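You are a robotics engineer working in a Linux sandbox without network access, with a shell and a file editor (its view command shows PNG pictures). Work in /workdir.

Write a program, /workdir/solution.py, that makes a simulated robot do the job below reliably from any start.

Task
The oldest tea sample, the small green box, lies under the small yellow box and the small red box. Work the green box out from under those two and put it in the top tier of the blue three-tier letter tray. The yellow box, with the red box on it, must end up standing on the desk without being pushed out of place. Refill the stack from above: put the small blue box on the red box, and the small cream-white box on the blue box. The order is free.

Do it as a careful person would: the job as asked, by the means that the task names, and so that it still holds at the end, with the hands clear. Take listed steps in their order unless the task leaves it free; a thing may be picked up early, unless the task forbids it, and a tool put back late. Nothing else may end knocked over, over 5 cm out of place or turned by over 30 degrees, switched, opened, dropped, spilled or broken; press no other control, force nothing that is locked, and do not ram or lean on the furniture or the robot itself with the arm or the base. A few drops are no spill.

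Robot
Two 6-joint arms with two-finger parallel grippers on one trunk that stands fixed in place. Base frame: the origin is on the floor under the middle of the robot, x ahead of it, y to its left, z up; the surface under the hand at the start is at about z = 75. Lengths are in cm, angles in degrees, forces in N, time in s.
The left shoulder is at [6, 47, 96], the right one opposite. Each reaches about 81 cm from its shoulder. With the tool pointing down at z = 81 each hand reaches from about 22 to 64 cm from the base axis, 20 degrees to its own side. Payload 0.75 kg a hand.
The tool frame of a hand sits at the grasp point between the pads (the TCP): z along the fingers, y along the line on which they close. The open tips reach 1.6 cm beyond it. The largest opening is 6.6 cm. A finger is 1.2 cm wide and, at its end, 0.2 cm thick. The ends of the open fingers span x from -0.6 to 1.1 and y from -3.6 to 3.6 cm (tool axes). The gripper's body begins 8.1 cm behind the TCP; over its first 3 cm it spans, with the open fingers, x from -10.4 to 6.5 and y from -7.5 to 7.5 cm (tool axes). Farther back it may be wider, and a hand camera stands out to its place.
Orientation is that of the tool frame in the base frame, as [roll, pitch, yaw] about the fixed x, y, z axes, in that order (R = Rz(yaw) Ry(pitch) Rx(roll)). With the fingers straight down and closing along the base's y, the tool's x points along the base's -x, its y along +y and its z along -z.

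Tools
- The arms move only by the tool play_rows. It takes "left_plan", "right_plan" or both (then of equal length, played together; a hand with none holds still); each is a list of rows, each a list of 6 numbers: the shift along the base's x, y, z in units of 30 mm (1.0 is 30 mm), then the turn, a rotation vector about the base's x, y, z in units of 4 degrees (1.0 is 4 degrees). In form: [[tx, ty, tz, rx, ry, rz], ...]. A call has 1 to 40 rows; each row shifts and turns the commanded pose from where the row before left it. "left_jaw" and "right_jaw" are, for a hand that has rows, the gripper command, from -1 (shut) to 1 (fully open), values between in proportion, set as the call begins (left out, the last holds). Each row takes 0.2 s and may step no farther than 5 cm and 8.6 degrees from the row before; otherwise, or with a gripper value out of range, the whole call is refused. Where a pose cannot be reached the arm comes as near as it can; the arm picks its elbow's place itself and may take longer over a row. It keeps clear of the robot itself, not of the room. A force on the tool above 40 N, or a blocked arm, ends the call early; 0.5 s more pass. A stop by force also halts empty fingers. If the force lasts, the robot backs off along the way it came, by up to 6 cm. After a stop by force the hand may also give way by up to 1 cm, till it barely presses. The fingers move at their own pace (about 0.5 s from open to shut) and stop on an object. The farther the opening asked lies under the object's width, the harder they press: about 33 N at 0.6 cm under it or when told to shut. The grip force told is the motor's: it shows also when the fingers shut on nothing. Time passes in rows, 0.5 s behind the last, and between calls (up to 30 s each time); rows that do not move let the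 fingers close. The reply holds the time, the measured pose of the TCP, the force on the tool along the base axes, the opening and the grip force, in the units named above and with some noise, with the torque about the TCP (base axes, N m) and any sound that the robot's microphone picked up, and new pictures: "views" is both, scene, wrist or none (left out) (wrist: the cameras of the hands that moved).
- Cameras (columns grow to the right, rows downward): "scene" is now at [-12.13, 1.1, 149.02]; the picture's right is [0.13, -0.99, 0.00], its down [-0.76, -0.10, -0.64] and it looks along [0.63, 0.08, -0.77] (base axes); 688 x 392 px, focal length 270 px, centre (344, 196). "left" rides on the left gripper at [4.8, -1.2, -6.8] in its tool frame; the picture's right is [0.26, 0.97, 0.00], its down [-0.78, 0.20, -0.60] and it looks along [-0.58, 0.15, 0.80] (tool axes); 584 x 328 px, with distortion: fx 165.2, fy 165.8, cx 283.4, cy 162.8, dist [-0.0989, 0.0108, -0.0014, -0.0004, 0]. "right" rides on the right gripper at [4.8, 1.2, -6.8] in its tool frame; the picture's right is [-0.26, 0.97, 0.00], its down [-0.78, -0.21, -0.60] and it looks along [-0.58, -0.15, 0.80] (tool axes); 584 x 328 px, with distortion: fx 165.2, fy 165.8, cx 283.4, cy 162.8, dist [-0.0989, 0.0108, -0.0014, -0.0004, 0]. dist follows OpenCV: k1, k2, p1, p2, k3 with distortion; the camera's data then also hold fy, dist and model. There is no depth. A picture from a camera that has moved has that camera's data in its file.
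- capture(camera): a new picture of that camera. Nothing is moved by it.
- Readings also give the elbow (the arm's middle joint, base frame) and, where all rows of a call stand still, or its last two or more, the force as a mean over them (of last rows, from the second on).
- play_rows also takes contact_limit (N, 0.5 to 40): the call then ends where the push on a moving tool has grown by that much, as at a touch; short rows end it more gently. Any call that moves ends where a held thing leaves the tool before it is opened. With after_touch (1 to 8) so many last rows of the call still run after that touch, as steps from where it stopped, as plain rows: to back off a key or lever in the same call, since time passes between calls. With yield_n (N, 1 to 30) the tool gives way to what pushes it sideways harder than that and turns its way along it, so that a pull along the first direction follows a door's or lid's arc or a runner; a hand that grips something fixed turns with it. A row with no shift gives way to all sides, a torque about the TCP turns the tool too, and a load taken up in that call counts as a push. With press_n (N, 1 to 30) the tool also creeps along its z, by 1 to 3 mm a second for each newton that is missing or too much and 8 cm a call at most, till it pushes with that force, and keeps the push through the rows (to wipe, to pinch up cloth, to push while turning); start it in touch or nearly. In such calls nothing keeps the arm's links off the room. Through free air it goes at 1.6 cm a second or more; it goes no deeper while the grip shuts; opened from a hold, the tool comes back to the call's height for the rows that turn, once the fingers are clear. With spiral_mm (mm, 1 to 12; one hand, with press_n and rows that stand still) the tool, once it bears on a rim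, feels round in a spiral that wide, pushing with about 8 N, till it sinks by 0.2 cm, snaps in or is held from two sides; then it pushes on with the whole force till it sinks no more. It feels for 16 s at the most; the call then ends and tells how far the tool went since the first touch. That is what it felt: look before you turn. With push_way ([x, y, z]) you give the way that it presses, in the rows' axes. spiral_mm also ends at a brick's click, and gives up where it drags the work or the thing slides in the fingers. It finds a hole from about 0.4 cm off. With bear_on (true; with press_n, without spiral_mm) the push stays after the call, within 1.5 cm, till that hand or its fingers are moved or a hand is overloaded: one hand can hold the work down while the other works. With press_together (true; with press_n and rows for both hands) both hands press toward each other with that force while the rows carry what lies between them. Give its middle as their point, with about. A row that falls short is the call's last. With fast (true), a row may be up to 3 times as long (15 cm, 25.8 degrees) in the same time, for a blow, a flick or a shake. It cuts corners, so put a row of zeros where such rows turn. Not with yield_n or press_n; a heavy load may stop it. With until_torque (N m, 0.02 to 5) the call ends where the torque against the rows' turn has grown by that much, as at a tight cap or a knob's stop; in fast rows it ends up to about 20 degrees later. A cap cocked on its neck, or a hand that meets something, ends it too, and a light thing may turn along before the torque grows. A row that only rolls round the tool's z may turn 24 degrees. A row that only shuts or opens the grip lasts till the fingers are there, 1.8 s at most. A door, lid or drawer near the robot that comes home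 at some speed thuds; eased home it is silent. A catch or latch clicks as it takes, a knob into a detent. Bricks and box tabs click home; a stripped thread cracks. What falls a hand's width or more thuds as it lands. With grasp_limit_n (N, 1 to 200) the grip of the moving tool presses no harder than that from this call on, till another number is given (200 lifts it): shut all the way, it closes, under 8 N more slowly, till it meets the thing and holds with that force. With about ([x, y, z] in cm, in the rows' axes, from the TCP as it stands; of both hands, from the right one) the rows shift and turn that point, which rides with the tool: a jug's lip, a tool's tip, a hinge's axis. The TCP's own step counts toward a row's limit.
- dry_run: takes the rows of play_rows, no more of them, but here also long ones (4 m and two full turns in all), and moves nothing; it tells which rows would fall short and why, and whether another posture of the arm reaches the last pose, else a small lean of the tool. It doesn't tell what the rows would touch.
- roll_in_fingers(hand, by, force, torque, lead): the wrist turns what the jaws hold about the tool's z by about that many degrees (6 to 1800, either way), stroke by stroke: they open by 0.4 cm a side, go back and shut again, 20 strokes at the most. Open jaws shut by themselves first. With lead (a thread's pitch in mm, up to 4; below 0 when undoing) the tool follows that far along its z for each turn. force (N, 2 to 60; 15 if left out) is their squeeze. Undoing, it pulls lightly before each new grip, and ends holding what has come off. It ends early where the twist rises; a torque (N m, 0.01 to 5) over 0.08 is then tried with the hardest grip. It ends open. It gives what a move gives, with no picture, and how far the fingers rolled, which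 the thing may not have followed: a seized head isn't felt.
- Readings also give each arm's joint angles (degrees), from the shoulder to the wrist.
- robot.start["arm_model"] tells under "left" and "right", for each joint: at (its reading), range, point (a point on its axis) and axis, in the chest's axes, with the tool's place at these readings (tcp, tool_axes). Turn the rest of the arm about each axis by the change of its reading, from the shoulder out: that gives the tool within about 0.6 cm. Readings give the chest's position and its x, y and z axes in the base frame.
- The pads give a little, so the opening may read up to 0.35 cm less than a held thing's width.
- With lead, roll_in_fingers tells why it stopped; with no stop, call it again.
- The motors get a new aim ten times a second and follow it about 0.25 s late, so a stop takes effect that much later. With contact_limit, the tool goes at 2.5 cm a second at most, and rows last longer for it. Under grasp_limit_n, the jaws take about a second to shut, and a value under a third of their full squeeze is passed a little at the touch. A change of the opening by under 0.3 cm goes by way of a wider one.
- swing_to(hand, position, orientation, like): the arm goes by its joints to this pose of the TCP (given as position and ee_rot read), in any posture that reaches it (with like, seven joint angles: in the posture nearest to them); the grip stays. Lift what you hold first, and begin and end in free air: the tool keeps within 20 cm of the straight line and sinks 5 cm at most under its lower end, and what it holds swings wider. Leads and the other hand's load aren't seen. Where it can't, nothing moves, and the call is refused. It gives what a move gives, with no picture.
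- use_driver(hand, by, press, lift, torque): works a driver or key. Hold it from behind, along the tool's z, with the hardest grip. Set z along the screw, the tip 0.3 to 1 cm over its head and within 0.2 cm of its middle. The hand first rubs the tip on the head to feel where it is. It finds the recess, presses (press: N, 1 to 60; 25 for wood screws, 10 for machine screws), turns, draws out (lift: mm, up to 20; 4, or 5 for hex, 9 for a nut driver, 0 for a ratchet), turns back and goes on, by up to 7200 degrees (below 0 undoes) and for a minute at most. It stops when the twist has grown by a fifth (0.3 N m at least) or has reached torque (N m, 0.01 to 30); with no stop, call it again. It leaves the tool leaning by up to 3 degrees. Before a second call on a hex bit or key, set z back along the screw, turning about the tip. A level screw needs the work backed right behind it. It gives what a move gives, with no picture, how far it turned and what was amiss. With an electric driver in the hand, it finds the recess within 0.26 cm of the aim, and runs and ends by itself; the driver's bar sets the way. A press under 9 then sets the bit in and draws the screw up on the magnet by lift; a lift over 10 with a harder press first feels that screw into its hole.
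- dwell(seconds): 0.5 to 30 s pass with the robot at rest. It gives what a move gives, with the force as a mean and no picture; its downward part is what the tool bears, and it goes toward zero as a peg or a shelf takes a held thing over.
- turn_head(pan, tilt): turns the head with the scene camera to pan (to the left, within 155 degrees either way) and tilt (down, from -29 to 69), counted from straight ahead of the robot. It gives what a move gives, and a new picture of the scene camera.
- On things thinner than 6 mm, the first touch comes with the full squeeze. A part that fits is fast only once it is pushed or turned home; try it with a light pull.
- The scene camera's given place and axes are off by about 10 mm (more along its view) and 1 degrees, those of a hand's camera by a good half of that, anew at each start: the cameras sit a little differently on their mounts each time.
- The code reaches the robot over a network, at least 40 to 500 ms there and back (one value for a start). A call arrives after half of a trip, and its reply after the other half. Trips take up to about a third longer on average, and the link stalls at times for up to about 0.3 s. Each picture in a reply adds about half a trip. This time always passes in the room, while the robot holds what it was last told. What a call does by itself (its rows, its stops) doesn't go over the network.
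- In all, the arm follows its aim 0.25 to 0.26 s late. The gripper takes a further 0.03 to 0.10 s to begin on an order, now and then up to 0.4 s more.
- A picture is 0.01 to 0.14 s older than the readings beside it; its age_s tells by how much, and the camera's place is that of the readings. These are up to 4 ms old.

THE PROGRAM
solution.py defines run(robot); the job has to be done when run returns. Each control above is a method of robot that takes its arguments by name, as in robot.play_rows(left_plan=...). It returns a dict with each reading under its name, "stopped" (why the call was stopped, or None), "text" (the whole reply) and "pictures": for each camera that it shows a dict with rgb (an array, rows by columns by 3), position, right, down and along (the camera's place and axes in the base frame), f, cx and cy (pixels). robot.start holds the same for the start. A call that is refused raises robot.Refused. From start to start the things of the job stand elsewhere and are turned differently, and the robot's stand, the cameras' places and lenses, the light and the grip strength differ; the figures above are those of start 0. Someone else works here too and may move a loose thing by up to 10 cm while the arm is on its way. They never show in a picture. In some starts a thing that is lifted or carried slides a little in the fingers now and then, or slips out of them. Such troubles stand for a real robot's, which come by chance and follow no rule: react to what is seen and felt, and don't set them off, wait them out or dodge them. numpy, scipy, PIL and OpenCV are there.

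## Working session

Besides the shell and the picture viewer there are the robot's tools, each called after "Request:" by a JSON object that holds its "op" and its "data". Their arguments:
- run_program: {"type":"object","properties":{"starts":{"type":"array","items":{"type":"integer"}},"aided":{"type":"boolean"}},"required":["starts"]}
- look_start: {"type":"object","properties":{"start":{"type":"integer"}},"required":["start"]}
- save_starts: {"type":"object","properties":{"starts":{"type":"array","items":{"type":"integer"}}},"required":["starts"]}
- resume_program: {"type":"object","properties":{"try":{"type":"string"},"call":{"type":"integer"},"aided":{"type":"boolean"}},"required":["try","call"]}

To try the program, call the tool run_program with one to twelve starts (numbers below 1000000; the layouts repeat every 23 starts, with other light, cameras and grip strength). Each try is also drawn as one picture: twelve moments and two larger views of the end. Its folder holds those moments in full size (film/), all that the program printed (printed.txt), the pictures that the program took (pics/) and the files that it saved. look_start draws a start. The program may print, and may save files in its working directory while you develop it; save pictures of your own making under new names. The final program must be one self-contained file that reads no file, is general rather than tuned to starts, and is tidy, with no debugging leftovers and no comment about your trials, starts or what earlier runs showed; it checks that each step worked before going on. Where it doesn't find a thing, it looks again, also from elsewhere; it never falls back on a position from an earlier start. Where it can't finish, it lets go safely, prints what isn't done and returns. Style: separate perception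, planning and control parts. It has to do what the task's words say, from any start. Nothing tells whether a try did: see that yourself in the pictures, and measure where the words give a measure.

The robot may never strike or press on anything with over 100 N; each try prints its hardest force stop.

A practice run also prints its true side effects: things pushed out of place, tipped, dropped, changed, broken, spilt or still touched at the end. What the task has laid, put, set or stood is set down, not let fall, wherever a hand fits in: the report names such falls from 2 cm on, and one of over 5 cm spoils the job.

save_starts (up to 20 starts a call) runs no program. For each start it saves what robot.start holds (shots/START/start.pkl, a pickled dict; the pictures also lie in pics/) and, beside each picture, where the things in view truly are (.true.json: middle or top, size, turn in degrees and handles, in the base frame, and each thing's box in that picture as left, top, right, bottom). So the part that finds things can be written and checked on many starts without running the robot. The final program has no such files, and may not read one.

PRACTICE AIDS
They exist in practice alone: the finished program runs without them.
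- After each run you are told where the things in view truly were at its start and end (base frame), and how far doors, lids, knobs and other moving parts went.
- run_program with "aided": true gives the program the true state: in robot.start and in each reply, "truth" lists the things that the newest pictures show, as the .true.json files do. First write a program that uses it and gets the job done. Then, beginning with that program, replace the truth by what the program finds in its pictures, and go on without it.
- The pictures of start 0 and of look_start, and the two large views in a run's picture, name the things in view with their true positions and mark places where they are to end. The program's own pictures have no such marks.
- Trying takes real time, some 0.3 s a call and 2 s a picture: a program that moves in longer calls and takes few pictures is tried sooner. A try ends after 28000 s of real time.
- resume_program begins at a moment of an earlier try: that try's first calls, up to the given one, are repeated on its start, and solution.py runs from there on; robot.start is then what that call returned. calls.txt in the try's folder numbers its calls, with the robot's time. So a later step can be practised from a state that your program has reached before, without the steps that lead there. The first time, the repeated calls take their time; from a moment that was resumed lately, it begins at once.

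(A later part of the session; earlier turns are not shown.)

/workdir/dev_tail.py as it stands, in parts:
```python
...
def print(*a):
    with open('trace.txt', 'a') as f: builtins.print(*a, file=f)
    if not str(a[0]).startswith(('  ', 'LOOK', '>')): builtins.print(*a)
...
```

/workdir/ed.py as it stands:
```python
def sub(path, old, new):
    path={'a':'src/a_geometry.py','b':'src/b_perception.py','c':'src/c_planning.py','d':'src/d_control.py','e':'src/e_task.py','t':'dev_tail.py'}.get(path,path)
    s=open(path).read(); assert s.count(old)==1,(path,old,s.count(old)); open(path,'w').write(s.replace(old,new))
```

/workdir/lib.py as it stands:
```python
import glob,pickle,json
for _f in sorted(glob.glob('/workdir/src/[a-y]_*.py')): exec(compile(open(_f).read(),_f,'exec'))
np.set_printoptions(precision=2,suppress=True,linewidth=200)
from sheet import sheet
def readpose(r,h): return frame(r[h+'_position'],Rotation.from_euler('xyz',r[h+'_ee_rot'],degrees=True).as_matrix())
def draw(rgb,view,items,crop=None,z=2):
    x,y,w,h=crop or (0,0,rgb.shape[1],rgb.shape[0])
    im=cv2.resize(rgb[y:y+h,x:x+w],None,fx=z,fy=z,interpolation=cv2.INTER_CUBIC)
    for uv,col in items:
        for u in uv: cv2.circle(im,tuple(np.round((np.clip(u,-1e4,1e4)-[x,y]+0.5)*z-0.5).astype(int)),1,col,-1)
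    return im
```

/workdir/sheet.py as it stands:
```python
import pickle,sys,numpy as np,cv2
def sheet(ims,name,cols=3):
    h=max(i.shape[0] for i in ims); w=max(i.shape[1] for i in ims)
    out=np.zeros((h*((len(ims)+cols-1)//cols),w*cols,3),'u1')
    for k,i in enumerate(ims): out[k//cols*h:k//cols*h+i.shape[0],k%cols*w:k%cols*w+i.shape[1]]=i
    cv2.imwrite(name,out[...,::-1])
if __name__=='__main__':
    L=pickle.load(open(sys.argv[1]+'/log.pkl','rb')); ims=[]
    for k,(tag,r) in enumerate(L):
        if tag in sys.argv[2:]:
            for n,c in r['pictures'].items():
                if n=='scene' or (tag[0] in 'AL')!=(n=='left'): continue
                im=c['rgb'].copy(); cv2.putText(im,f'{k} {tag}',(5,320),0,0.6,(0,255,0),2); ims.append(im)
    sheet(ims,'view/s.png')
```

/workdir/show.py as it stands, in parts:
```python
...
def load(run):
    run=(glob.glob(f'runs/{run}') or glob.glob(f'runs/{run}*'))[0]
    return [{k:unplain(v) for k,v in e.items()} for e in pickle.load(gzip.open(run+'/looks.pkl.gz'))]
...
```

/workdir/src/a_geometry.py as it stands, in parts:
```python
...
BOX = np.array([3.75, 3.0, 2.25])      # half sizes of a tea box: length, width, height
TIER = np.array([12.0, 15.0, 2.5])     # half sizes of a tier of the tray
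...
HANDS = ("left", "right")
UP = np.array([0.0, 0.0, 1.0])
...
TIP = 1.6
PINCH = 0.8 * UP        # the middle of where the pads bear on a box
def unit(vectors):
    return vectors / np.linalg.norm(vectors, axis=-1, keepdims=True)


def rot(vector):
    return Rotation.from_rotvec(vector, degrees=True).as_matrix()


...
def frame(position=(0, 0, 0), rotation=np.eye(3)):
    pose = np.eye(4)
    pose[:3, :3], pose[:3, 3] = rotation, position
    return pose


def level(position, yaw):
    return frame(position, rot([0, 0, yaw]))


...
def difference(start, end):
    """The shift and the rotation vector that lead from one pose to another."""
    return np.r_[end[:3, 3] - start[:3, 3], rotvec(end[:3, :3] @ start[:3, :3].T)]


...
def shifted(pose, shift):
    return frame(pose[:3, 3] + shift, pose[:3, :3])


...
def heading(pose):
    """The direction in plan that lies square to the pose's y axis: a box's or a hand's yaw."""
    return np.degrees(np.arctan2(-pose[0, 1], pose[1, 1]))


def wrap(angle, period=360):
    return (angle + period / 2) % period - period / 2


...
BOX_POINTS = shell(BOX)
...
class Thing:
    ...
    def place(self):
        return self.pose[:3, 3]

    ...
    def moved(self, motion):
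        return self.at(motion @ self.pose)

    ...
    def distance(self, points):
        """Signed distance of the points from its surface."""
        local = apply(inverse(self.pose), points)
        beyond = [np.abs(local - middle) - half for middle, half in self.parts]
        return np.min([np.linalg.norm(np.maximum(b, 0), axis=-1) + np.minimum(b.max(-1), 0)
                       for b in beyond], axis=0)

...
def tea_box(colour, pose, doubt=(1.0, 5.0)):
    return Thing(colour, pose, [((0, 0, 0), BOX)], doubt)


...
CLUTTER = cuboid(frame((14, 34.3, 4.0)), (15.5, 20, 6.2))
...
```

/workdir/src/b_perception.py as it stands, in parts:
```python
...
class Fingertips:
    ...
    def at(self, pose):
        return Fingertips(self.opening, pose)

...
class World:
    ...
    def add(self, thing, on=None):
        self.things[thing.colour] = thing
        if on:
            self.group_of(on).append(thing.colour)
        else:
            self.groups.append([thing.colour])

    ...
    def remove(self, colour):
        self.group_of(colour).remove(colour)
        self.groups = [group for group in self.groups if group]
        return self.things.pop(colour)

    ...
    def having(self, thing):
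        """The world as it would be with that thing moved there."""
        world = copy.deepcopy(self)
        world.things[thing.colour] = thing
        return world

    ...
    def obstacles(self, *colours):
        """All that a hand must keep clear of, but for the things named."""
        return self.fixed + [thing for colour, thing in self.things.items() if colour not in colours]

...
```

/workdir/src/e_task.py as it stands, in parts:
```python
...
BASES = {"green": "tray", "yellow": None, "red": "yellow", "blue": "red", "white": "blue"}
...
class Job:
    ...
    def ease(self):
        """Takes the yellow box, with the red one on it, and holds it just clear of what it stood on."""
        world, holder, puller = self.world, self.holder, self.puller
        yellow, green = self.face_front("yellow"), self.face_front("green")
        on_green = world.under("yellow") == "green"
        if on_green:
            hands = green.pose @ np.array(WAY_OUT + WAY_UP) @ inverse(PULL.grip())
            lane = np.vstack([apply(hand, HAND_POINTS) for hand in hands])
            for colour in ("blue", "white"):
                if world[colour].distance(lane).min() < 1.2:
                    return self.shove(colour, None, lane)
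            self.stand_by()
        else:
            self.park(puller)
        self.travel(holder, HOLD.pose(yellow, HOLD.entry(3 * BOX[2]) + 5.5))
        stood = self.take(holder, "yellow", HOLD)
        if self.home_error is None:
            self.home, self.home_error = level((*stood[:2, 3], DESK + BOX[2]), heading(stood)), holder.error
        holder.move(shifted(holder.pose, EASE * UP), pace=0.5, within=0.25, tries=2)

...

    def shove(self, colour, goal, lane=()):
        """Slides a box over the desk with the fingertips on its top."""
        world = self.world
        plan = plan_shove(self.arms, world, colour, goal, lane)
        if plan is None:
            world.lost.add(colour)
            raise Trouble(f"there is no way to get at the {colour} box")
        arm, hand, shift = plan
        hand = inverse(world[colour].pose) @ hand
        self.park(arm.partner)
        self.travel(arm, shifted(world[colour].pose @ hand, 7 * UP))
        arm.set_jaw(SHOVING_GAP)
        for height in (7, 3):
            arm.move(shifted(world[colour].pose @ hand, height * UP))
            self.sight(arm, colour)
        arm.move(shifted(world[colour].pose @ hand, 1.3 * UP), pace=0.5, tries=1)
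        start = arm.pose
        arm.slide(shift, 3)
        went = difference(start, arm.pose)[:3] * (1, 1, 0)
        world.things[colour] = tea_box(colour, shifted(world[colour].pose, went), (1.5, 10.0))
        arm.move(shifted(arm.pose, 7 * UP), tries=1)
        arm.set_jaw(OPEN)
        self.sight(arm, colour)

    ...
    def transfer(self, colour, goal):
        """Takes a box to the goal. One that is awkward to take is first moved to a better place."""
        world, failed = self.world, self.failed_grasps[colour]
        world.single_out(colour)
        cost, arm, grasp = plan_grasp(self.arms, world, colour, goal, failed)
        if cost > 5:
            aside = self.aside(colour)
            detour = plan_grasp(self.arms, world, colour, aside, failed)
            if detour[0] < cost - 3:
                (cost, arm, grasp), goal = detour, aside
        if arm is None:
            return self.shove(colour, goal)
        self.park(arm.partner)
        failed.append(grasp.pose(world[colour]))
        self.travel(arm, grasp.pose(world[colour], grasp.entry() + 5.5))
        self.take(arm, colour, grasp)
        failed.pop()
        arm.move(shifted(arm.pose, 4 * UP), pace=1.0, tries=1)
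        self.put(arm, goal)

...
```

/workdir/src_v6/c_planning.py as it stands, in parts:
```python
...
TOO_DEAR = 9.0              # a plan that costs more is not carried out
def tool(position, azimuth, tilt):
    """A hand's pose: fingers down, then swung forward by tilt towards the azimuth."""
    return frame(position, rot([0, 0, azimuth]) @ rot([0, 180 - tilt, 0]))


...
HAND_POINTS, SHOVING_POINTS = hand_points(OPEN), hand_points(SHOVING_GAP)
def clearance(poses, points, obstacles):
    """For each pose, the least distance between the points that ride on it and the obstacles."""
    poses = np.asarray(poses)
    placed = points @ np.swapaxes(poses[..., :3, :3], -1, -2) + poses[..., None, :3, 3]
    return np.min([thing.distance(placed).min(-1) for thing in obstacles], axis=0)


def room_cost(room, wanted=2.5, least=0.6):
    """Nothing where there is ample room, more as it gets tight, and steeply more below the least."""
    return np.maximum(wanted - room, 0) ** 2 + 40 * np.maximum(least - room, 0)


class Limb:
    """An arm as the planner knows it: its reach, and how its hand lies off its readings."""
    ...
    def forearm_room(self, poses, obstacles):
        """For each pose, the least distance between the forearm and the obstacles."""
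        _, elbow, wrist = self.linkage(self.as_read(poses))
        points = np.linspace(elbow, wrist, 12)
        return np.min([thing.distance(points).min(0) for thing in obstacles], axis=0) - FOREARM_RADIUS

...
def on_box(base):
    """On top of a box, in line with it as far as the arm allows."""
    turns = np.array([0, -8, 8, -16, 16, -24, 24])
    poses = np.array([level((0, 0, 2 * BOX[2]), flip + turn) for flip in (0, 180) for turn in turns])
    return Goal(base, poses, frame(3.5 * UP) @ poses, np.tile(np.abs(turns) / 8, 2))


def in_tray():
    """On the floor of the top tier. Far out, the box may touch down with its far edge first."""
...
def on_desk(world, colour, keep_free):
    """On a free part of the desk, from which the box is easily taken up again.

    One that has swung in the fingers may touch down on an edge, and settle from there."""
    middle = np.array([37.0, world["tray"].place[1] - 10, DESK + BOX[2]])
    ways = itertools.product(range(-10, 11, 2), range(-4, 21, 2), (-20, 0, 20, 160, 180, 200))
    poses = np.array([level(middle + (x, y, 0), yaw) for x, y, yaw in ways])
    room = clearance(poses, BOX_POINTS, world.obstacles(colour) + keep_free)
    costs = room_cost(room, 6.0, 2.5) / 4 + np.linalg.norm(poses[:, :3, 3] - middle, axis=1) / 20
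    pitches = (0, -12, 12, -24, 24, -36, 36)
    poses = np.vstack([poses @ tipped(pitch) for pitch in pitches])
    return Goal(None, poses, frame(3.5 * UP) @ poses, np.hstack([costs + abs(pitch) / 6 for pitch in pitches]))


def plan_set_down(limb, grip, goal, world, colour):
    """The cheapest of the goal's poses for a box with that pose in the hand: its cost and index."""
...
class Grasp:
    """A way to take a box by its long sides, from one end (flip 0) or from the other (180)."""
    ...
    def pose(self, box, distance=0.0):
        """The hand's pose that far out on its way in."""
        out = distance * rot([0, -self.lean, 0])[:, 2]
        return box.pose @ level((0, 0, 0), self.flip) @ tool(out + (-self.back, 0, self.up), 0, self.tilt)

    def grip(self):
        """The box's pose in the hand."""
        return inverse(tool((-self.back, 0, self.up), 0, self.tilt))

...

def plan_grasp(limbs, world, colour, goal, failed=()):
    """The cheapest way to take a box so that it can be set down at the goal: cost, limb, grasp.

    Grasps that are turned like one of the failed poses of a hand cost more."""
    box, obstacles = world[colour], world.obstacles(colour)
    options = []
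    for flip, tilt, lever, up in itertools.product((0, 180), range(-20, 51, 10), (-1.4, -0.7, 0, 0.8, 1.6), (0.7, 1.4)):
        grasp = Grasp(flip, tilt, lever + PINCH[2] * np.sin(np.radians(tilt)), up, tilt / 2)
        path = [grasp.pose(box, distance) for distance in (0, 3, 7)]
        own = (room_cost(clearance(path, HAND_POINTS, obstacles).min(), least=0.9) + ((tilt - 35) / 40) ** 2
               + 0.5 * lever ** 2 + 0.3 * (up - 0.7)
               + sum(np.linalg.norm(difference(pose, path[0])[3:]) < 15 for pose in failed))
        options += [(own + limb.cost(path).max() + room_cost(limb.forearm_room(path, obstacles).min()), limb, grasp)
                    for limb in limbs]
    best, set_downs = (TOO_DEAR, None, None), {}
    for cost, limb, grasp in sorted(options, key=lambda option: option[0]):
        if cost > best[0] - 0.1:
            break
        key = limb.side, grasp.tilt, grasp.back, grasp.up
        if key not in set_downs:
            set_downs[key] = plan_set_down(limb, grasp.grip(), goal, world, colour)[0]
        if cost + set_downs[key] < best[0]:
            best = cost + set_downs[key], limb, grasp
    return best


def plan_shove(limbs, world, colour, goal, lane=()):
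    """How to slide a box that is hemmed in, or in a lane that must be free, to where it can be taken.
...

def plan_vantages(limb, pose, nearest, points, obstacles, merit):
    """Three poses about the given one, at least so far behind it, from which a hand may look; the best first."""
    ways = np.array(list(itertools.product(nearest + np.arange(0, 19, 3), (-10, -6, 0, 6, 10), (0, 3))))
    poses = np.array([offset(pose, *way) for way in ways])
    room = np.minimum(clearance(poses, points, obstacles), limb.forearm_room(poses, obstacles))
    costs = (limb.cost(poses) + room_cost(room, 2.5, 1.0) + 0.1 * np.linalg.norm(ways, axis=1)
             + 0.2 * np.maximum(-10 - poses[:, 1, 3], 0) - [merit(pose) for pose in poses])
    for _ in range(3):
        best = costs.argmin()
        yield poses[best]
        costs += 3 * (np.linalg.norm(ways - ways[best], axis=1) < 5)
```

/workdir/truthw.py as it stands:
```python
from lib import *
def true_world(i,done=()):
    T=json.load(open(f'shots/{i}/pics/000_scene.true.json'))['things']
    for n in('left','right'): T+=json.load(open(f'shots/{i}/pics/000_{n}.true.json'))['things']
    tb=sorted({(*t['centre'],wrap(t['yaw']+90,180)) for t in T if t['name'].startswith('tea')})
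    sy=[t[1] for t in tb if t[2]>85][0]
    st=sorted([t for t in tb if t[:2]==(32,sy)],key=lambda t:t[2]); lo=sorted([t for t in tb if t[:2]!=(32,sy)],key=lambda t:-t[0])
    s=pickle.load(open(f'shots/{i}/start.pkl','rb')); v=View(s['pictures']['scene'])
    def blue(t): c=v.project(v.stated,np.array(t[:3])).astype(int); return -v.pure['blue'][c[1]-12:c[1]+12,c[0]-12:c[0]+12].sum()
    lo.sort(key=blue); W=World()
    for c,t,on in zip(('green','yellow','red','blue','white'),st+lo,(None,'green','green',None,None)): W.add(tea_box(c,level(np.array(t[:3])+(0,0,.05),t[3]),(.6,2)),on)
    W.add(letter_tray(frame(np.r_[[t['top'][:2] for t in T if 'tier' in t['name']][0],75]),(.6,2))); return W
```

```bash
cd /workdir && cat > t_cover.py <<'EOF'
# coverage of the planner: nudged and dropped boxes
from lib import *
from truthw import true_world
import time,sys
from multiprocessing import Pool
limbs=[Limb(s) for s in HANDS]
WORLDS=[true_world(i) for i in range(23)]
def case(seed,kind):
    rng=np.random.default_rng(seed)
    while 1:
        i=seed%23; W=copy.deepcopy(WORLDS[i]); home=W['green'].pose.copy(); g=W.remove('green'); W.fixed.append(CLUTTER.moved(frame(home[:3,3])))
        for c in ('yellow','red'): W.things[c]=W[c].moved(frame((0,0,-4.5)))
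        c=rng.choice(['blue','white'] if kind=='nudge' else ['green','green','blue','white']); c=str(c)
        if c=='white': W.remove('blue'); W.add(tea_box('blue',shifted(W['red'].pose,(0,0,4.5))),'red')
        if kind=='nudge':
            a=rng.uniform(0,360); P=level(W[c].place+rng.uniform(0,10)*rot([0,0,a])[:,0],heading(W[c].pose)+rng.uniform(-8,8))
        elif c=='green':
            k=rng.integers(3)
            p=[rng.uniform((23,7.5),(33,11)),rng.uniform((23,-12),(48,10)),rng.uniform((23,-12),(48,10))][k]+(0,home[1,3]); P=level((*p,77.25),rng.normal(18,12))
            W.add(g)
        else:
            s=rng.uniform(); P=level((*(s*W[c].place+(1-s)*home[:3,3]+rng.normal(0,2.5,3))[:2],77.25),rng.uniform(0,180))
        W.things[c]=W[c].at(P)
        others=[t for t in W.obstacles(c) if t is not W.fixed[1]]
        if clearance([P],BOX_POINTS,others)[0]>(1.0 if kind=='nudge' else 0.2) and P[1,3]>home[1,3]-24.5 and clearance([P],BOX_POINTS,[W.fixed[1]])[0]>-0.5: return W,c,home
def goal_of(c): return in_tray() if c=='green' else on_box(BASES[c])
def one(a):
    W,c,home=case(*a); t=time.process_time(); P=W[c].pose; out=[]
    for _ in range(3):
        goal=goal_of(c); cost,l,g=plan_grasp(limbs,W,c,goal); how='grasp'
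        if cost>5:
            d=plan_grasp(limbs,W,c,on_desk(W,c,[tea_box('yellow',home)]))
            if d[0]<cost-3: cost,l,g=d; how='aside'
        if l: out.append('%s %.1f'%(how,cost)); break
        r=plan_shove(limbs,W,c,goal)
        if r is None: out.append('NONE'); break
        out.append('shove(%.0f %.0f)'%tuple(r[2][:2])); W.things[c]=W[c].at(shifted(W[c].pose,r[2]))
    return a,c,home[1,3],P[0,3],P[1,3]-home[1,3],wrap(heading(P),180),out,time.process_time()-t
if __name__=='__main__':
    kind=sys.argv[1]; seeds=range(int(sys.argv[2])) if len(sys.argv)==3 else map(int,sys.argv[2:])
    with Pool(2) as p: R=p.map(one,[(s,kind) for s in seeds],chunksize=2)
    import collections
    print(collections.Counter(' '.join(o.split('(')[0].split()[0] for o in r[6]) for r in R), 'max t %.1f'%max(r[7] for r in R))
    print('dear',sum(float(r[6][-1].split()[1])>5 for r in R if r[6][-1][0] in 'ga'))
    for r in R:
        if r[6][-1]=='NONE' or len(sys.argv)>3: print(r[0][0],r[1],'stack %.1f at (%.1f %+.1f) yaw %.0f'%r[2:6],r[6],'%.1fs'%r[7])
    pickle.dump(R,open('/tmp/cover_%s.pkl'%kind,'wb'))
EOF
export OMP_NUM_THREADS=1 OPENBLAS_NUM_THREADS=1; time python3 t_cover.py nudge 230
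```

```text
Counter({'grasp': 217, 'shove grasp': 12, 'NONE': 1}) max t 3.0
dear 0
186 blue stack 0.8 at (23.2 -18.9) yaw 83 ['NONE'] 3.0s
real	0m50.654s
user	1m38.920s
sys	0m0.565s
```

```bash
cd /workdir && export OMP_NUM_THREADS=1 OPENBLAS_NUM_THREADS=1; time python3 t_cover.py nudge 1150; time python3 t_cover.py drop 400
```

```text
Counter({'grasp': 1087, 'shove grasp': 61, 'NONE': 2}) max t 5.3
dear 8
186 blue stack 0.8 at (23.2 -18.9) yaw 83 ['NONE'] 2.9s
825 white stack 5.8 at (22.2 +0.6) yaw -87 ['NONE'] 5.3s
Still running in the background as job /tmp/bash_jobs.1000/b7987ffc2a56 (pid 7969).
real	4m47.469s
user	9m18.159s
sys	0m2.560s
```

```bash
cat /tmp/bash_jobs.1000/b7987ffc2a56/stdout /tmp/bash_jobs.1000/b7987ffc2a56/stderr; ps aux | grep t_cover | head
```

```text
Counter({'grasp': 1087, 'shove grasp': 61, 'NONE': 2}) max t 5.3
dear 8
186 blue stack 0.8 at (23.2 -18.9) yaw 83 ['NONE'] 2.9s
825 white stack 5.8 at (22.2 +0.6) yaw -87 ['NONE'] 5.3s

real	4m47.469s
user	9m18.159s
sys	0m2.560s
agent     8259  0.0  0.0   4320  2648 ?        S    05:31   0:00 grep t_cover
```

```bash
cat /tmp/bash_jobs.1000/b7987ffc2a56/stdout | tail -n +5; cd /workdir; python3 - <<'EOF'
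import pickle,numpy as np
R=pickle.load(open('/tmp/cover_drop.pkl','rb'))
for c in ('green','blue','white'):
    t=[r[7] for r in R if r[1]==c]; print(c,len(t),np.percentile(t,[50,90,100]))
EOF
```

```text
Counter({'grasp': 175, 'aside': 113, 'NONE': 94, 'shove grasp': 18}) max t 63.4
dear 18
1 green stack 5.8 at (46.7 -5.1) yaw 25 ['NONE'] 37.0s
3 green stack 5.8 at (32.6 +8.5) yaw 37 ['NONE'] 7.0s
6 green stack 5.8 at (32.4 +9.7) yaw 34 ['NONE'] 9.1s
20 green stack 5.8 at (32.9 +9.9) yaw 5 ['NONE'] 6.7s
22 green stack 5.8 at (31.4 +7.7) yaw 29 ['NONE'] 10.9s
23 green stack 5.8 at (42.1 +6.6) yaw 9 ['NONE'] 21.5s
25 green stack 0.8 at (30.9 +7.9) yaw 15 ['NONE'] 11.3s
26 green stack 5.8 at (31.6 +9.2) yaw 22 ['NONE'] 8.5s
27 green stack 5.8 at (32.4 +8.9) yaw -8 ['NONE'] 11.1s
30 green stack 5.8 at (27.3 +7.8) yaw 35 ['NONE'] 13.3s
34 green stack 5.8 at (31.7 +8.3) yaw 22 ['NONE'] 7.1s
37 green stack 5.8 at (34.3 +9.6) yaw -0 ['NONE'] 7.2s
38 green stack 5.8 at (38.9 +8.5) yaw 36 ['NONE'] 22.3s
47 green stack 5.8 at (31.0 -7.6) yaw 13 ['NONE'] 1.8s
54 green stack 5.8 at (28.2 +7.8) yaw 19 ['NONE'] 14.7s
65 green stack 5.8 at (28.2 +8.8) yaw 9 ['NONE'] 14.9s
68 green stack 5.8 at (38.7 +9.5) yaw 22 ['NONE'] 13.1s
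73 green stack 5.8 at (43.2 -9.5) yaw 22 ['NONE'] 32.8s
81 green stack 0.8 at (31.8 +10.7) yaw 7 ['NONE'] 7.5s
83 green stack 5.8 at (27.1 +8.8) yaw 12 ['NONE'] 15.4s
94 green stack 0.8 at (30.9 +10.0) yaw 16 ['NONE'] 12.0s
97 green stack 0.8 at (26.6 +9.1) yaw 11 ['NONE'] 20.4s
98 green stack 5.8 at (37.2 -5.9) yaw 16 ['NONE'] 31.3s
103 green stack 5.8 at (29.6 +10.0) yaw 27 ['NONE'] 12.1s
112 green stack 5.8 at (31.4 +10.3) yaw 20 ['NONE'] 10.2s
113 green stack 0.8 at (24.5 +8.0) yaw 24 ['NONE'] 15.4s
116 green stack 5.8 at (31.8 +10.9) yaw 7 ['NONE'] 7.2s
120 green stack 0.8 at (24.9 +8.1) yaw 36 ['NONE'] 13.9s
123 green stack 5.8 at (43.3 +8.3) yaw 25 ['NONE'] 20.8s
126 green stack 5.8 at (32.4 +7.7) yaw 31 ['NONE'] 9.3s
127 green stack 0.8 at (27.5 +8.9) yaw 27 ['NONE'] 17.5s
149 green stack 5.8 at (25.6 +8.3) yaw 28 ['NONE'] 9.0s
151 green stack 5.8 at (32.0 +9.0) yaw 12 ['NONE'] 9.5s
154 green stack 5.8 at (28.0 +8.0) yaw 18 ['NONE'] 13.8s
155 green stack 5.8 at (31.3 +8.8) yaw 28 ['NONE'] 8.1s
157 green stack 5.8 at (31.6 +8.9) yaw 25 ['NONE'] 8.8s
166 green stack 0.8 at (23.2 -1.4) yaw 38 ['NONE'] 9.4s
170 white stack 0.8 at (23.1 -4.7) yaw 81 ['NONE'] 5.9s
172 green stack 5.8 at (32.2 +9.6) yaw 27 ['NONE'] 9.9s
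174 green stack 5.8 at (36.5 +9.3) yaw 20 ['NONE'] 10.4s
185 green stack 5.8 at (28.4 +8.8) yaw 3 ['NONE'] 16.8s
187 green stack 5.8 at (35.3 +8.6) yaw 9 ['NONE'] 6.5s
188 green stack 5.8 at (30.2 +10.4) yaw 23 ['NONE'] 13.3s
204 green stack 5.8 at (24.1 +8.2) yaw 22 ['NONE'] 15.5s
211 green stack 5.8 at (39.1 -4.9) yaw 31 ['NONE'] 29.0s
214 green stack 5.8 at (27.2 +7.7) yaw 16 ['NONE'] 15.3s
221 green stack 5.8 at (39.8 -5.0) yaw 29 ['NONE'] 34.3s
222 green stack 5.8 at (44.7 +7.7) yaw 30 ['NONE'] 23.7s
223 green stack 5.8 at (30.8 +7.6) yaw 5 ['NONE'] 11.6s
227 green stack 5.8 at (31.9 +7.8) yaw 18 ['NONE'] 10.4s
231 green stack 5.8 at (28.8 +8.0) yaw 28 ['NONE'] 15.0s
233 green stack 5.8 at (28.8 +7.9) yaw 18 ['NONE'] 11.6s
234 green stack 5.8 at (42.0 +6.8) yaw 8 ['NONE'] 24.1s
235 green stack 0.8 at (36.7 +9.7) yaw -0 ['NONE'] 9.3s
237 green stack 5.8 at (29.4 +10.1) yaw 17 ['NONE'] 13.8s
240 green stack 5.8 at (32.2 +9.9) yaw 17 ['NONE'] 8.9s
245 green stack 5.8 at (25.7 +8.3) yaw 14 ['NONE'] 15.7s
246 green stack 5.8 at (32.7 +8.0) yaw 11 ['NONE'] 9.7s
250 green stack 5.8 at (29.6 +7.8) yaw 10 ['NONE'] 16.1s
264 green stack 5.8 at (25.9 +8.7) yaw 36 ['NONE'] 8.6s
265 green stack 0.8 at (47.9 +9.6) yaw 19 ['NONE'] 16.4s
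273 green stack 5.8 at (31.1 +9.8) yaw 26 ['NONE'] 10.2s
283 green stack 5.8 at (32.9 +7.7) yaw 3 ['NONE'] 7.4s
296 green stack 5.8 at (26.4 +8.7) yaw 14 ['NONE'] 16.6s
297 green stack 0.8 at (25.8 +8.6) yaw 17 ['NONE'] 15.6s
301 green stack 0.8 at (46.2 +7.5) yaw 12 ['NONE'] 23.9s
305 green stack 5.8 at (38.4 +8.5) yaw 19 ['NONE'] 9.5s
311 green stack 0.8 at (28.6 +9.7) yaw 9 ['NONE'] 22.0s
318 green stack 5.8 at (37.2 +9.3) yaw -5 ['NONE'] 11.5s
322 green stack 5.8 at (27.8 +8.5) yaw 26 ['NONE'] 12.9s
324 green stack 0.8 at (29.0 +9.5) yaw 23 ['NONE'] 13.9s
327 green stack 0.8 at (41.2 +7.4) yaw 16 ['NONE'] 19.4s
329 green stack 5.8 at (42.0 +2.1) yaw 13 ['NONE'] 21.0s
331 green stack 0.8 at (30.7 +6.6) yaw 4 ['NONE'] 10.5s
332 green stack 5.8 at (30.6 +8.5) yaw 2 ['NONE'] 13.5s
334 green stack 0.8 at (33.0 +7.7) yaw 12 ['NONE'] 9.7s
335 green stack 5.8 at (27.6 +8.3) yaw 15 ['NONE'] 11.6s
343 green stack 0.8 at (26.5 +8.8) yaw 25 ['NONE'] 11.1s
348 green stack 5.8 at (29.4 +8.9) yaw 47 ['NONE'] 10.7s
350 green stack 0.8 at (26.5 +8.1) yaw 17 ['NONE'] 20.6s
355 green stack 5.8 at (29.9 +10.0) yaw 20 ['NONE'] 13.5s
357 green stack 0.8 at (24.9 +8.0) yaw 22 ['NONE'] 13.4s
363 green stack 5.8 at (29.7 +8.1) yaw -0 ['NONE'] 16.5s
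365 green stack 5.8 at (30.3 +8.6) yaw 12 ['NONE'] 8.8s
366 green stack 0.8 at (29.2 +7.6) yaw 24 ['NONE'] 18.1s
370 green stack 0.8 at (23.2 -5.2) yaw 28 ['NONE'] 1.7s
383 green stack 5.8 at (31.1 +10.4) yaw 2 ['NONE'] 9.8s
385 green stack 5.8 at (29.4 +10.1) yaw 18 ['NONE'] 13.2s
388 green stack 5.8 at (31.6 +10.3) yaw 29 ['NONE'] 10.1s
389 green stack 0.8 at (28.3 +9.0) yaw 20 ['NONE'] 11.5s
391 green stack 5.8 at (32.4 +9.4) yaw 17 ['NONE'] 10.4s
392 green stack 5.8 at (31.0 +8.5) yaw -2 ['NONE'] 12.9s
395 green stack 5.8 at (39.5 -7.1) yaw 14 ['NONE'] 37.1s
398 green stack 5.8 at (31.6 +8.9) yaw 9 ['NONE'] 11.6s
green 212 [ 6.15978061 16.80218919 63.42077397]
blue 95 [0.41217306 0.51332542 2.29681237]
white 93 [0.4238146  0.72391367 5.92502107]
```

```bash
cd /workdir && cat > /tmp/e4.py <<'EOF'
import sys; sys.path.insert(0,'/workdir')
from ed import sub
s=open('/workdir/src/c_planning.py').read()
a=s.index('def plan_grasp('); b=s.index('def plan_vantages(')
s=s[:a]+'''def grasps(limbs, world, colour, failed=()):
    """The ways to take a box, each as cost, limb and grasp; the cheapest first.

    Grasps that are turned like one of the failed poses of a hand cost more."""
    box, obstacles = world[colour], world.obstacles(colour)
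    options = []
    levers, heights = (-1.4, -0.7, 0, 0.8, 1.6), (0.7, 1.4)
    for flip, tilt, lever, up in itertools.product((0, 180), range(-20, 51, 10), levers, heights):
        grasp = Grasp(flip, tilt, lever + PINCH[2] * np.sin(np.radians(tilt)), up, tilt / 2)
        path = [grasp.pose(box, distance) for distance in (0, 3, 7)]
        own = (room_cost(clearance(path, HAND_POINTS, obstacles).min(), least=0.9) + ((tilt - 35) / 40) ** 2
               + 0.5 * lever ** 2 + 0.3 * (up - 0.7)
               + sum(np.linalg.norm(difference(pose, path[0])[3:]) < 15 for pose in failed))
        options += [(own + limb.cost(path).max() + room_cost(limb.forearm_room(path, obstacles).min()), limb, grasp)
                    for limb in limbs]
    return sorted(options, key=lambda option: option[0])


def plan_grasp(limbs, world, colour, goal, failed=()):
    """The cheapest way to take a box so that it can be set down at the goal: cost, limb, grasp."""
    best, set_downs = (TOO_DEAR, None, None), {}
    for cost, limb, grasp in grasps(limbs, world, colour, failed):
        if cost > best[0] - 0.1:
            break
        key = limb.side, grasp.tilt, grasp.back, grasp.up
        if key not in set_downs:
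            set_downs[key] = plan_set_down(limb, grasp.grip(), goal, world, colour)[0]
        if cost + set_downs[key] < best[0]:
            best = cost + set_downs[key], limb, grasp
    return best


def plan_stroke(limbs, box, shift, obstacles):
    """The cheapest way to slide a box by that shift: cost, limb, the hand's pose with its tips on the box."""
    options = []
    for azimuth, tilt in itertools.product(range(0, 360, 15), (0, 15, 30, 45)):
        hand = tool(box.place + BOX[2] * UP - unit(shift), azimuth, tilt) @ frame((0, 0, -TIP))
        path = [shifted(hand, way) for way in (5 * UP, 0, shift / 2, shift)]
        room = clearance(path, SHOVING_POINTS, obstacles).min()
        options += [(room_cost(min(room, limb.forearm_room(path, obstacles).min())) + limb.cost(path).max()
                     + (tilt / 30) ** 2 + abs(hand[:3, 1] @ unit(shift)), limb, hand) for limb in limbs]
    return min(options, key=lambda option: option[0])


def plan_shove(limbs, world, colour, lane=()):
    """How to slide a box that is hemmed in, or in a lane that must be free, to where it can be taken.

    Returns the limb, the hand's pose with its tips on the box, and the shift; None if there is no way."""
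    box, obstacles = world[colour], world.obstacles(colour)
    shifts = np.array([length * rot([0, 0, azimuth])[:, 0]
                       for length in (3, 4.5, 6, 8, 10, 13) for azimuth in range(0, 360, 15)])
    paths = np.array([[shifted(box.pose, share * shift) for share in np.linspace(0, 1, 8)] for shift in shifts])
    rooms = clearance(paths, BOX_POINTS, obstacles)
    costs = 0.3 * np.linalg.norm(shifts, axis=1) + 0.1 * np.maximum(7 - rooms[:, -1], 0) ** 2
    costs[rooms.min(1) < min(rooms[0, 0] - 0.1, 1.5)] = np.inf
    costs[paths[:, -1, 1, 3] < min(world["tray"].place[1] - TIER[1], box.place[1] - 0.1)] = np.inf
    if len(lane):
        costs += [room_cost(box.at(pose).distance(lane).min(), 3.0, 2.0) for pose in paths[:, -1]]
    best = 3 * TOO_DEAR, None
    for index in np.argsort(costs)[:16]:
        if costs[index] > best[0] - 3:
            break
        cost, limb, hand = plan_stroke(limbs, box, shifts[index], obstacles)
        if cost < TOO_DEAR:
            taking = grasps(limbs, world.having(box.at(paths[index, -1])), colour)[0][0]
            cost += costs[index] + min(taking, TOO_DEAR)
            if cost < best[0]:
                best = cost, (limb, hand, shifts[index])
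    return best[1]


'''+s[b:]
open('/workdir/src/c_planning.py','w').write(s)
sub('c','''    room = clearance(poses, BOX_POINTS, world.obstacles(colour) + keep_free)
    costs = room_cost(room, 6.0, 2.5) / 4 + np.linalg.norm(poses[:, :3, 3] - middle, axis=1) / 20
''','''    obstacles = world.obstacles(colour) + keep_free
    hands = [level(pose[:3, 3], wrap(heading(pose), 180)) @ tool((-1, 0, 0.7), 0, 50) for pose in poses]
    costs = (room_cost(clearance(poses, BOX_POINTS, obstacles), 6.0, 2.5) / 4
             + np.minimum(room_cost(clearance(hands, HAND_POINTS, obstacles), 2.0, 1.2), 3)
             + np.linalg.norm(poses[:, :3, 3] - middle, axis=1) / 20)
''')
sub('c','''from which the box is easily taken up again.''','''from which the box is easily taken up again, also from the front.''')
sub('e','''    def shove(self, colour, goal, lane=()):''','''    def shove(self, colour, lane=()):''')
sub('e','''plan_shove(self.arms, world, colour, goal, lane)''','''plan_shove(self.arms, world, colour, lane)''')
sub('e','''self.shove(colour, None, lane)''','''self.shove(colour, lane)''')
sub('e','''self.shove(colour, goal)''','''self.shove(colour)''')
s=open('/workdir/t_cover.py').read()
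a=s.index('def one('); b=s.index("if __name__")
s=s[:a]+'''TRAY=in_tray()
def one(a):
    W,c,home=case(*a); t=time.process_time(); P=W[c].pose; out=[]
    for _ in range(5):
        goal=TRAY if c=='green' else on_box(BASES[c]); cost,l,g=plan_grasp(limbs,W,c,goal); how='grasp'
        if cost>5:
            aside=on_desk(W,c,[tea_box('yellow',home)]); d=plan_grasp(limbs,W,c,aside)
            if d[0]<cost-3:
                cost,l,g=d; Q=aside.poses[plan_set_down(l,g.grip(),aside,W,c)[1]]; W.things[c]=W[c].at(level((*Q[:2,3],77.25),heading(Q)))
                out.append('aside(%.0f %+.0f y%.0f) %.1f'%(Q[0,3],Q[1,3]-home[1,3],heading(Q),cost)); continue
        if l: out.append('%s %.1f'%(how,cost)); break
        r=plan_shove(limbs,W,c)
        if r is None: out.append('NONE'); break
        out.append('shove(%.0f %.0f)'%tuple(r[2][:2])); W.things[c]=W[c].at(shifted(W[c].pose,r[2]))
    else: out.append('NONE')
    return a,c,home[1,3],P[0,3],P[1,3]-home[1,3],wrap(heading(P),180),out,time.process_time()-t
'''+s[b:]
open('/workdir/t_cover.py','w').write(s)
EOF
python3 /tmp/e4.py; export OMP_NUM_THREADS=1 OPENBLAS_NUM_THREADS=1; time python3 t_cover.py drop 1 3 6 20 22 23 25 30 37 38 47 54 73 98 113 149 166 170 265 329 370 395
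```

```text
Counter({'shove shove shove shove shove NONE': 9, 'shove aside grasp': 4, 'shove shove aside shove aside NONE': 2, 'NONE': 2, 'shove shove aside aside shove NONE': 1, 'shove shove shove aside shove NONE': 1, 'shove shove grasp': 1, 'shove shove aside grasp': 1, 'shove shove shove shove aside NONE': 1}) max t 61.5
dear 0
1 green stack 5.8 at (46.7 -5.1) yaw 25 ['shove(-2 4)', 'shove(0 3)', 'aside(45 +1 y180) 6.0', 'shove(-1 3)', 'aside(45 +3 y180) 5.8', 'NONE'] 28.0s
3 green stack 5.8 at (32.6 +8.5) yaw 37 ['shove(-8 0)', 'aside(31 -11 y-0) 4.0', 'grasp 2.2'] 19.3s
6 green stack 5.8 at (32.4 +9.7) yaw 34 ['shove(-6 0)', 'shove(-1 3)', 'shove(1 -3)', 'shove(-1 3)', 'shove(1 -3)', 'NONE'] 21.9s
20 green stack 5.8 at (32.9 +9.9) yaw 5 ['shove(-3 0)', 'aside(39 -15 y-20) 3.2', 'grasp 2.0'] 29.7s
22 green stack 5.8 at (31.4 +7.7) yaw 29 ['shove(-6 2)', 'shove(-1 3)', 'shove(1 -3)', 'shove(-1 3)', 'shove(1 -3)', 'NONE'] 27.5s
23 green stack 5.8 at (42.1 +6.6) yaw 9 ['shove(2 -2)', 'shove(-0 -3)', 'aside(45 +1 y180) 5.9', 'shove(-1 3)', 'aside(45 +3 y180) 5.8', 'NONE'] 26.9s
25 green stack 0.8 at (30.9 +7.9) yaw 15 ['shove(-6 2)', 'aside(45 -13 y180) 5.7', 'grasp 2.8'] 23.6s
30 green stack 5.8 at (27.3 +7.8) yaw 35 ['shove(-2 2)', 'shove(-1 3)', 'shove(1 -3)', 'shove(-1 3)', 'shove(1 -3)', 'NONE'] 28.9s
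37 green stack 5.8 at (34.3 +9.6) yaw -0 ['shove(-6 0)', 'shove(-3 -1)', 'shove(-1 3)', 'shove(2 -3)', 'shove(-1 3)', 'NONE'] 40.4s
38 green stack 5.8 at (38.9 +8.5) yaw 36 ['shove(5 -3)', 'shove(-0 -3)', 'aside(45 +3 y180) 5.8', 'aside(45 +1 y180) 5.9', 'shove(-1 3)', 'NONE'] 28.6s
47 green stack 5.8 at (31.0 -7.6) yaw 13 ['NONE'] 2.0s
54 green stack 5.8 at (28.2 +7.8) yaw 19 ['shove(-3 1)', 'shove(-1 3)', 'shove(-0 -3)', 'shove(0 3)', 'shove(-0 -3)', 'NONE'] 29.2s
73 green stack 5.8 at (43.2 -9.5) yaw 22 ['shove(1 4)', 'shove(0 3)', 'shove(-0 -3)', 'shove(0 3)', 'shove(-0 -3)', 'NONE'] 43.9s
98 green stack 5.8 at (37.2 -5.9) yaw 16 ['shove(6 2)', 'shove(2 3)', 'shove(0 3)', 'aside(45 +1 y180) 6.0', 'shove(-1 3)', 'NONE'] 33.2s
113 green stack 0.8 at (24.5 +8.0) yaw 24 ['shove(1 3)', 'shove(-1 3)', 'shove(1 -3)', 'shove(-1 3)', 'shove(1 -3)', 'NONE'] 34.1s
149 green stack 5.8 at (25.6 +8.3) yaw 28 ['shove(-1 3)', 'shove(-0 -3)', 'shove(0 3)', 'shove(-0 -3)', 'shove(0 3)', 'NONE'] 25.2s
166 green stack 0.8 at (23.2 -1.4) yaw 38 ['shove(-0 -3)', 'aside(41 -17 y-20) 3.9', 'grasp 2.5'] 20.2s
170 white stack 0.8 at (23.1 -4.7) yaw 81 ['shove(-0 -3)', 'shove(3 -3)', 'grasp 1.3'] 16.7s
265 green stack 0.8 at (47.9 +9.6) yaw 19 ['shove(-3 -5)', 'shove(-2 -3)', 'shove(1 3)', 'shove(-1 -3)', 'shove(1 3)', 'NONE'] 61.5s
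329 green stack 5.8 at (42.0 +2.1) yaw 13 ['shove(1 3)', 'shove(3 1)', 'aside(40 -17 y-20) 5.8', 'grasp 2.0'] 26.0s
370 green stack 0.8 at (23.2 -5.2) yaw 28 ['NONE'] 2.2s
395 green stack 5.8 at (39.5 -7.1) yaw 14 ['shove(4 1)', 'shove(1 3)', 'shove(0 3)', 'shove(-1 3)', 'aside(45 +3 y180) 5.8', 'NONE'] 33.1s
real	5m24.079s
user	9m57.235s
sys	0m7.651s
```

```bash
cd /workdir && cat > /tmp/e5.py <<'EOF'
import sys; sys.path.insert(0,'/workdir')
from ed import sub
sub('e','''            if detour[0] < cost - 3:
''','''            if arm is None or detour[0] < cost - 3:
''')
sub('t_cover.py','''            if d[0]<cost-3:
''','''            if d[1] and (l is None or d[0]<cost-3):
''')
sub('t_cover.py','''    W,c,home=case(*a); t=time.process_time(); P=W[c].pose; out=[]
''','''    W,c,home=case(*a); t=time.process_time(); P=W[c].pose; out=[]
    if c=='green':
        for k,b in (('blue','red'),('white','blue')): W.remove(k); W.add(tea_box(k,shifted(W[b].pose,(0,0,4.5))),'red')
''')
EOF
python3 /tmp/e5.py; export OMP_NUM_THREADS=1 OPENBLAS_NUM_THREADS=1; time python3 t_cover.py drop 1 3 6 20 22 23 25 30 37 38 47 54 73 98 113 149 166 170 265 329 370 395
```

```text
Counter({'shove aside grasp': 11, 'aside aside grasp': 2, 'NONE': 2, 'shove shove aside grasp': 1, 'shove shove shove aside grasp': 1, 'shove shove shove shove shove NONE': 1, 'shove grasp': 1, 'aside grasp': 1, 'shove shove grasp': 1, 'shove shove shove shove aside NONE': 1}) max t 88.9
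dear 0
1 green stack 5.8 at (46.7 -5.1) yaw 25 ['aside(37 -13 y-160) 2.3', 'aside(37 -13 y-0) 0.4', 'grasp 1.8'] 24.7s
3 green stack 5.8 at (32.6 +8.5) yaw 37 ['NONE'] 6.0s
6 green stack 5.8 at (32.4 +9.7) yaw 34 ['shove(-6 0)', 'shove(-1 3)', 'aside(31 -13 y-20) 3.8', 'grasp 3.3'] 32.1s
20 green stack 5.8 at (32.9 +9.9) yaw 5 ['shove(-3 0)', 'aside(35 -15 y-20) 3.4', 'grasp 2.2'] 25.0s
22 green stack 5.8 at (31.4 +7.7) yaw 29 ['shove(-3 1)', 'shove(-3 1)', 'shove(-1 3)', 'aside(31 -13 y-20) 3.3', 'grasp 3.3'] 40.2s
23 green stack 5.8 at (42.1 +6.6) yaw 9 ['shove(2 -2)', 'shove(-0 -3)', 'shove(0 3)', 'shove(-0 -3)', 'shove(0 3)', 'NONE'] 88.9s
25 green stack 0.8 at (30.9 +7.9) yaw 15 ['shove(-6 2)', 'aside(37 -13 y20) 3.5', 'grasp 2.8'] 32.7s
30 green stack 5.8 at (27.3 +7.8) yaw 35 ['shove(-2 4)', 'aside(31 -13 y-20) 3.5', 'grasp 3.3'] 29.8s
37 green stack 5.8 at (34.3 +9.6) yaw -0 ['NONE'] 9.3s
38 green stack 5.8 at (38.9 +8.5) yaw 36 ['shove(4 -2)', 'aside(31 -13 y-20) 6.0', 'grasp 3.3'] 30.2s
47 green stack 5.8 at (31.0 -7.6) yaw 13 ['shove(-0 -4)', 'grasp 2.8'] 13.3s
54 green stack 5.8 at (28.2 +7.8) yaw 19 ['shove(-3 3)', 'aside(31 -13 y-20) 3.9', 'grasp 3.3'] 30.5s
73 green stack 5.8 at (43.2 -9.5) yaw 22 ['aside(37 -13 y-0) 1.2', 'grasp 1.8'] 21.3s
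98 green stack 5.8 at (37.2 -5.9) yaw 16 ['shove(2 -6)', 'aside(37 -13 y-0) 0.4', 'grasp 1.8'] 24.4s
113 green stack 0.8 at (24.5 +8.0) yaw 24 ['shove(0 3)', 'aside(37 -13 y-0) 6.0', 'grasp 2.5'] 22.5s
149 green stack 5.8 at (25.6 +8.3) yaw 28 ['shove(-1 3)', 'aside(31 -13 y-20) 3.8', 'grasp 3.3'] 24.3s
166 green stack 0.8 at (23.2 -1.4) yaw 38 ['shove(3 -13)', 'aside(37 -13 y180) 0.7', 'grasp 2.5'] 27.9s
170 white stack 0.8 at (23.1 -4.7) yaw 81 ['shove(-0 -3)', 'shove(3 -3)', 'grasp 1.3'] 16.2s
265 green stack 0.8 at (47.9 +9.6) yaw 19 ['shove(-1 -3)', 'aside(31 -13 y-20) 8.4', 'grasp 4.1'] 26.0s
329 green stack 5.8 at (42.0 +2.1) yaw 13 ['shove(3 -1)', 'shove(-1 3)', 'shove(-0 -3)', 'shove(-0 -6)', 'aside(37 -13 y-0) 3.1', 'NONE'] 74.9s
370 green stack 0.8 at (23.2 -5.2) yaw 28 ['shove(4 -7)', 'aside(37 -13 y180) 0.7', 'grasp 2.5'] 19.3s
395 green stack 5.8 at (39.5 -7.1) yaw 14 ['aside(37 -13 y20) 4.5', 'aside(37 -13 y-0) 0.4', 'grasp 1.8'] 23.9s
real	5m56.128s
user	10m41.717s
sys	0m4.796s
```

```bash
cd /workdir && cat > /tmp/e6.py <<'EOF'
import sys; sys.path.insert(0,'/workdir')
from ed import sub
sub('c','''    best = 3 * TOO_DEAR, None
    for index in np.argsort(costs)[:16]:
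        if costs[index] > best[0] - 3:
            break
        cost, limb, hand = plan_stroke(limbs, box, shifts[index], obstacles)
        if cost < TOO_DEAR:
            taking = grasps(limbs, world.having(box.at(paths[index, -1])), colour)[0][0]
            cost += costs[index] + min(taking, TOO_DEAR)
            if cost < best[0]:
                best = cost, (limb, hand, shifts[index])
    return best[1]
''','''    best = 4 * TOO_DEAR, None
    for index in varied(shifts, costs, 2.5, 16):
        if costs[index] > best[0] - 3:
            continue
        cost, limb, hand = plan_stroke(limbs, box, shifts[index], obstacles)
        if cost < TOO_DEAR:
            taking = grasps(limbs, world.having(box.at(paths[index, -1])), colour)[0][0]
            cost += costs[index] + min(taking, 2 * TOO_DEAR)
            if cost < best[0]:
                best = cost, (limb, hand, shifts[index])
    return best[1]
''')
sub('c','''    for _ in range(3):
        best = costs.argmin()
        yield poses[best]
        costs += 3 * (np.linalg.norm(ways - ways[best], axis=1) < 5)
''','''    return poses[varied(ways, costs, 5, 3)]
''')
sub('c','''class Limb:''','''def varied(places, costs, apart, count):
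    """The indices of so many of the cheapest places, with some reluctance to name neighbours."""
    chosen = []
    for _ in range(count):
        chosen.append(costs.argmin())
        costs = costs + 3 * (np.linalg.norm(places - places[chosen[-1]], axis=1) < apart)
    return chosen


class Limb:''')
sub('c','''in varied(shifts, costs, 2.5, 16):''','''in dict.fromkeys(varied(shifts, costs, 2.5, 18)):''')
EOF
python3 /tmp/e6.py; export OMP_NUM_THREADS=1 OPENBLAS_NUM_THREADS=1; time python3 t_cover.py drop 3 6 22 23 37 38 170 329;  time python3 t_cover.py nudge 186 825
```

```text
Counter({'NONE': 2, 'shove shove aside grasp': 2, 'shove aside grasp': 2, 'shove shove grasp': 1, 'shove aside aside grasp': 1}) max t 40.9
dear 0
3 green stack 5.8 at (32.6 +8.5) yaw 37 ['NONE'] 4.5s
6 green stack 5.8 at (32.4 +9.7) yaw 34 ['shove(-8 0)', 'shove(0 3)', 'aside(31 -13 y-20) 4.8', 'grasp 3.3'] 28.8s
22 green stack 5.8 at (31.4 +7.7) yaw 29 ['shove(-7 7)', 'aside(31 -13 y-20) 4.3', 'grasp 3.3'] 22.2s
23 green stack 5.8 at (42.1 +6.6) yaw 9 ['shove(2 -2)', 'shove(-0 -13)', 'aside(37 -13 y-0) 1.6', 'grasp 1.8'] 39.7s
37 green stack 5.8 at (34.3 +9.6) yaw -0 ['NONE'] 6.1s
38 green stack 5.8 at (38.9 +8.5) yaw 36 ['shove(7 -11)', 'aside(31 -13 y160) 5.3', 'grasp 3.3'] 25.1s
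170 white stack 0.8 at (23.1 -4.7) yaw 81 ['shove(-0 -3)', 'shove(3 -3)', 'grasp 1.3'] 12.6s
329 green stack 5.8 at (42.0 +2.1) yaw 13 ['shove(-0 -13)', 'aside(37 -13 y20) 1.0', 'aside(37 -13 y-0) 0.4', 'grasp 1.8'] 40.9s
Counter({'shove shove grasp': 1, 'shove shove shove grasp': 1}) max t 18.7
dear 0
186 blue stack 0.8 at (23.2 -18.9) yaw 83 ['shove(0 3)', 'shove(2 4)', 'grasp 1.1'] 9.2s
825 white stack 5.8 at (22.2 +0.6) yaw -87 ['shove(2 -6)', 'shove(-0 -4)', 'shove(2 -2)', 'grasp 1.1'] 18.7s
real	1m59.496s
user	3m0.840s
sys	0m2.009s

real	0m30.550s
user	0m29.650s
sys	0m0.861s
```

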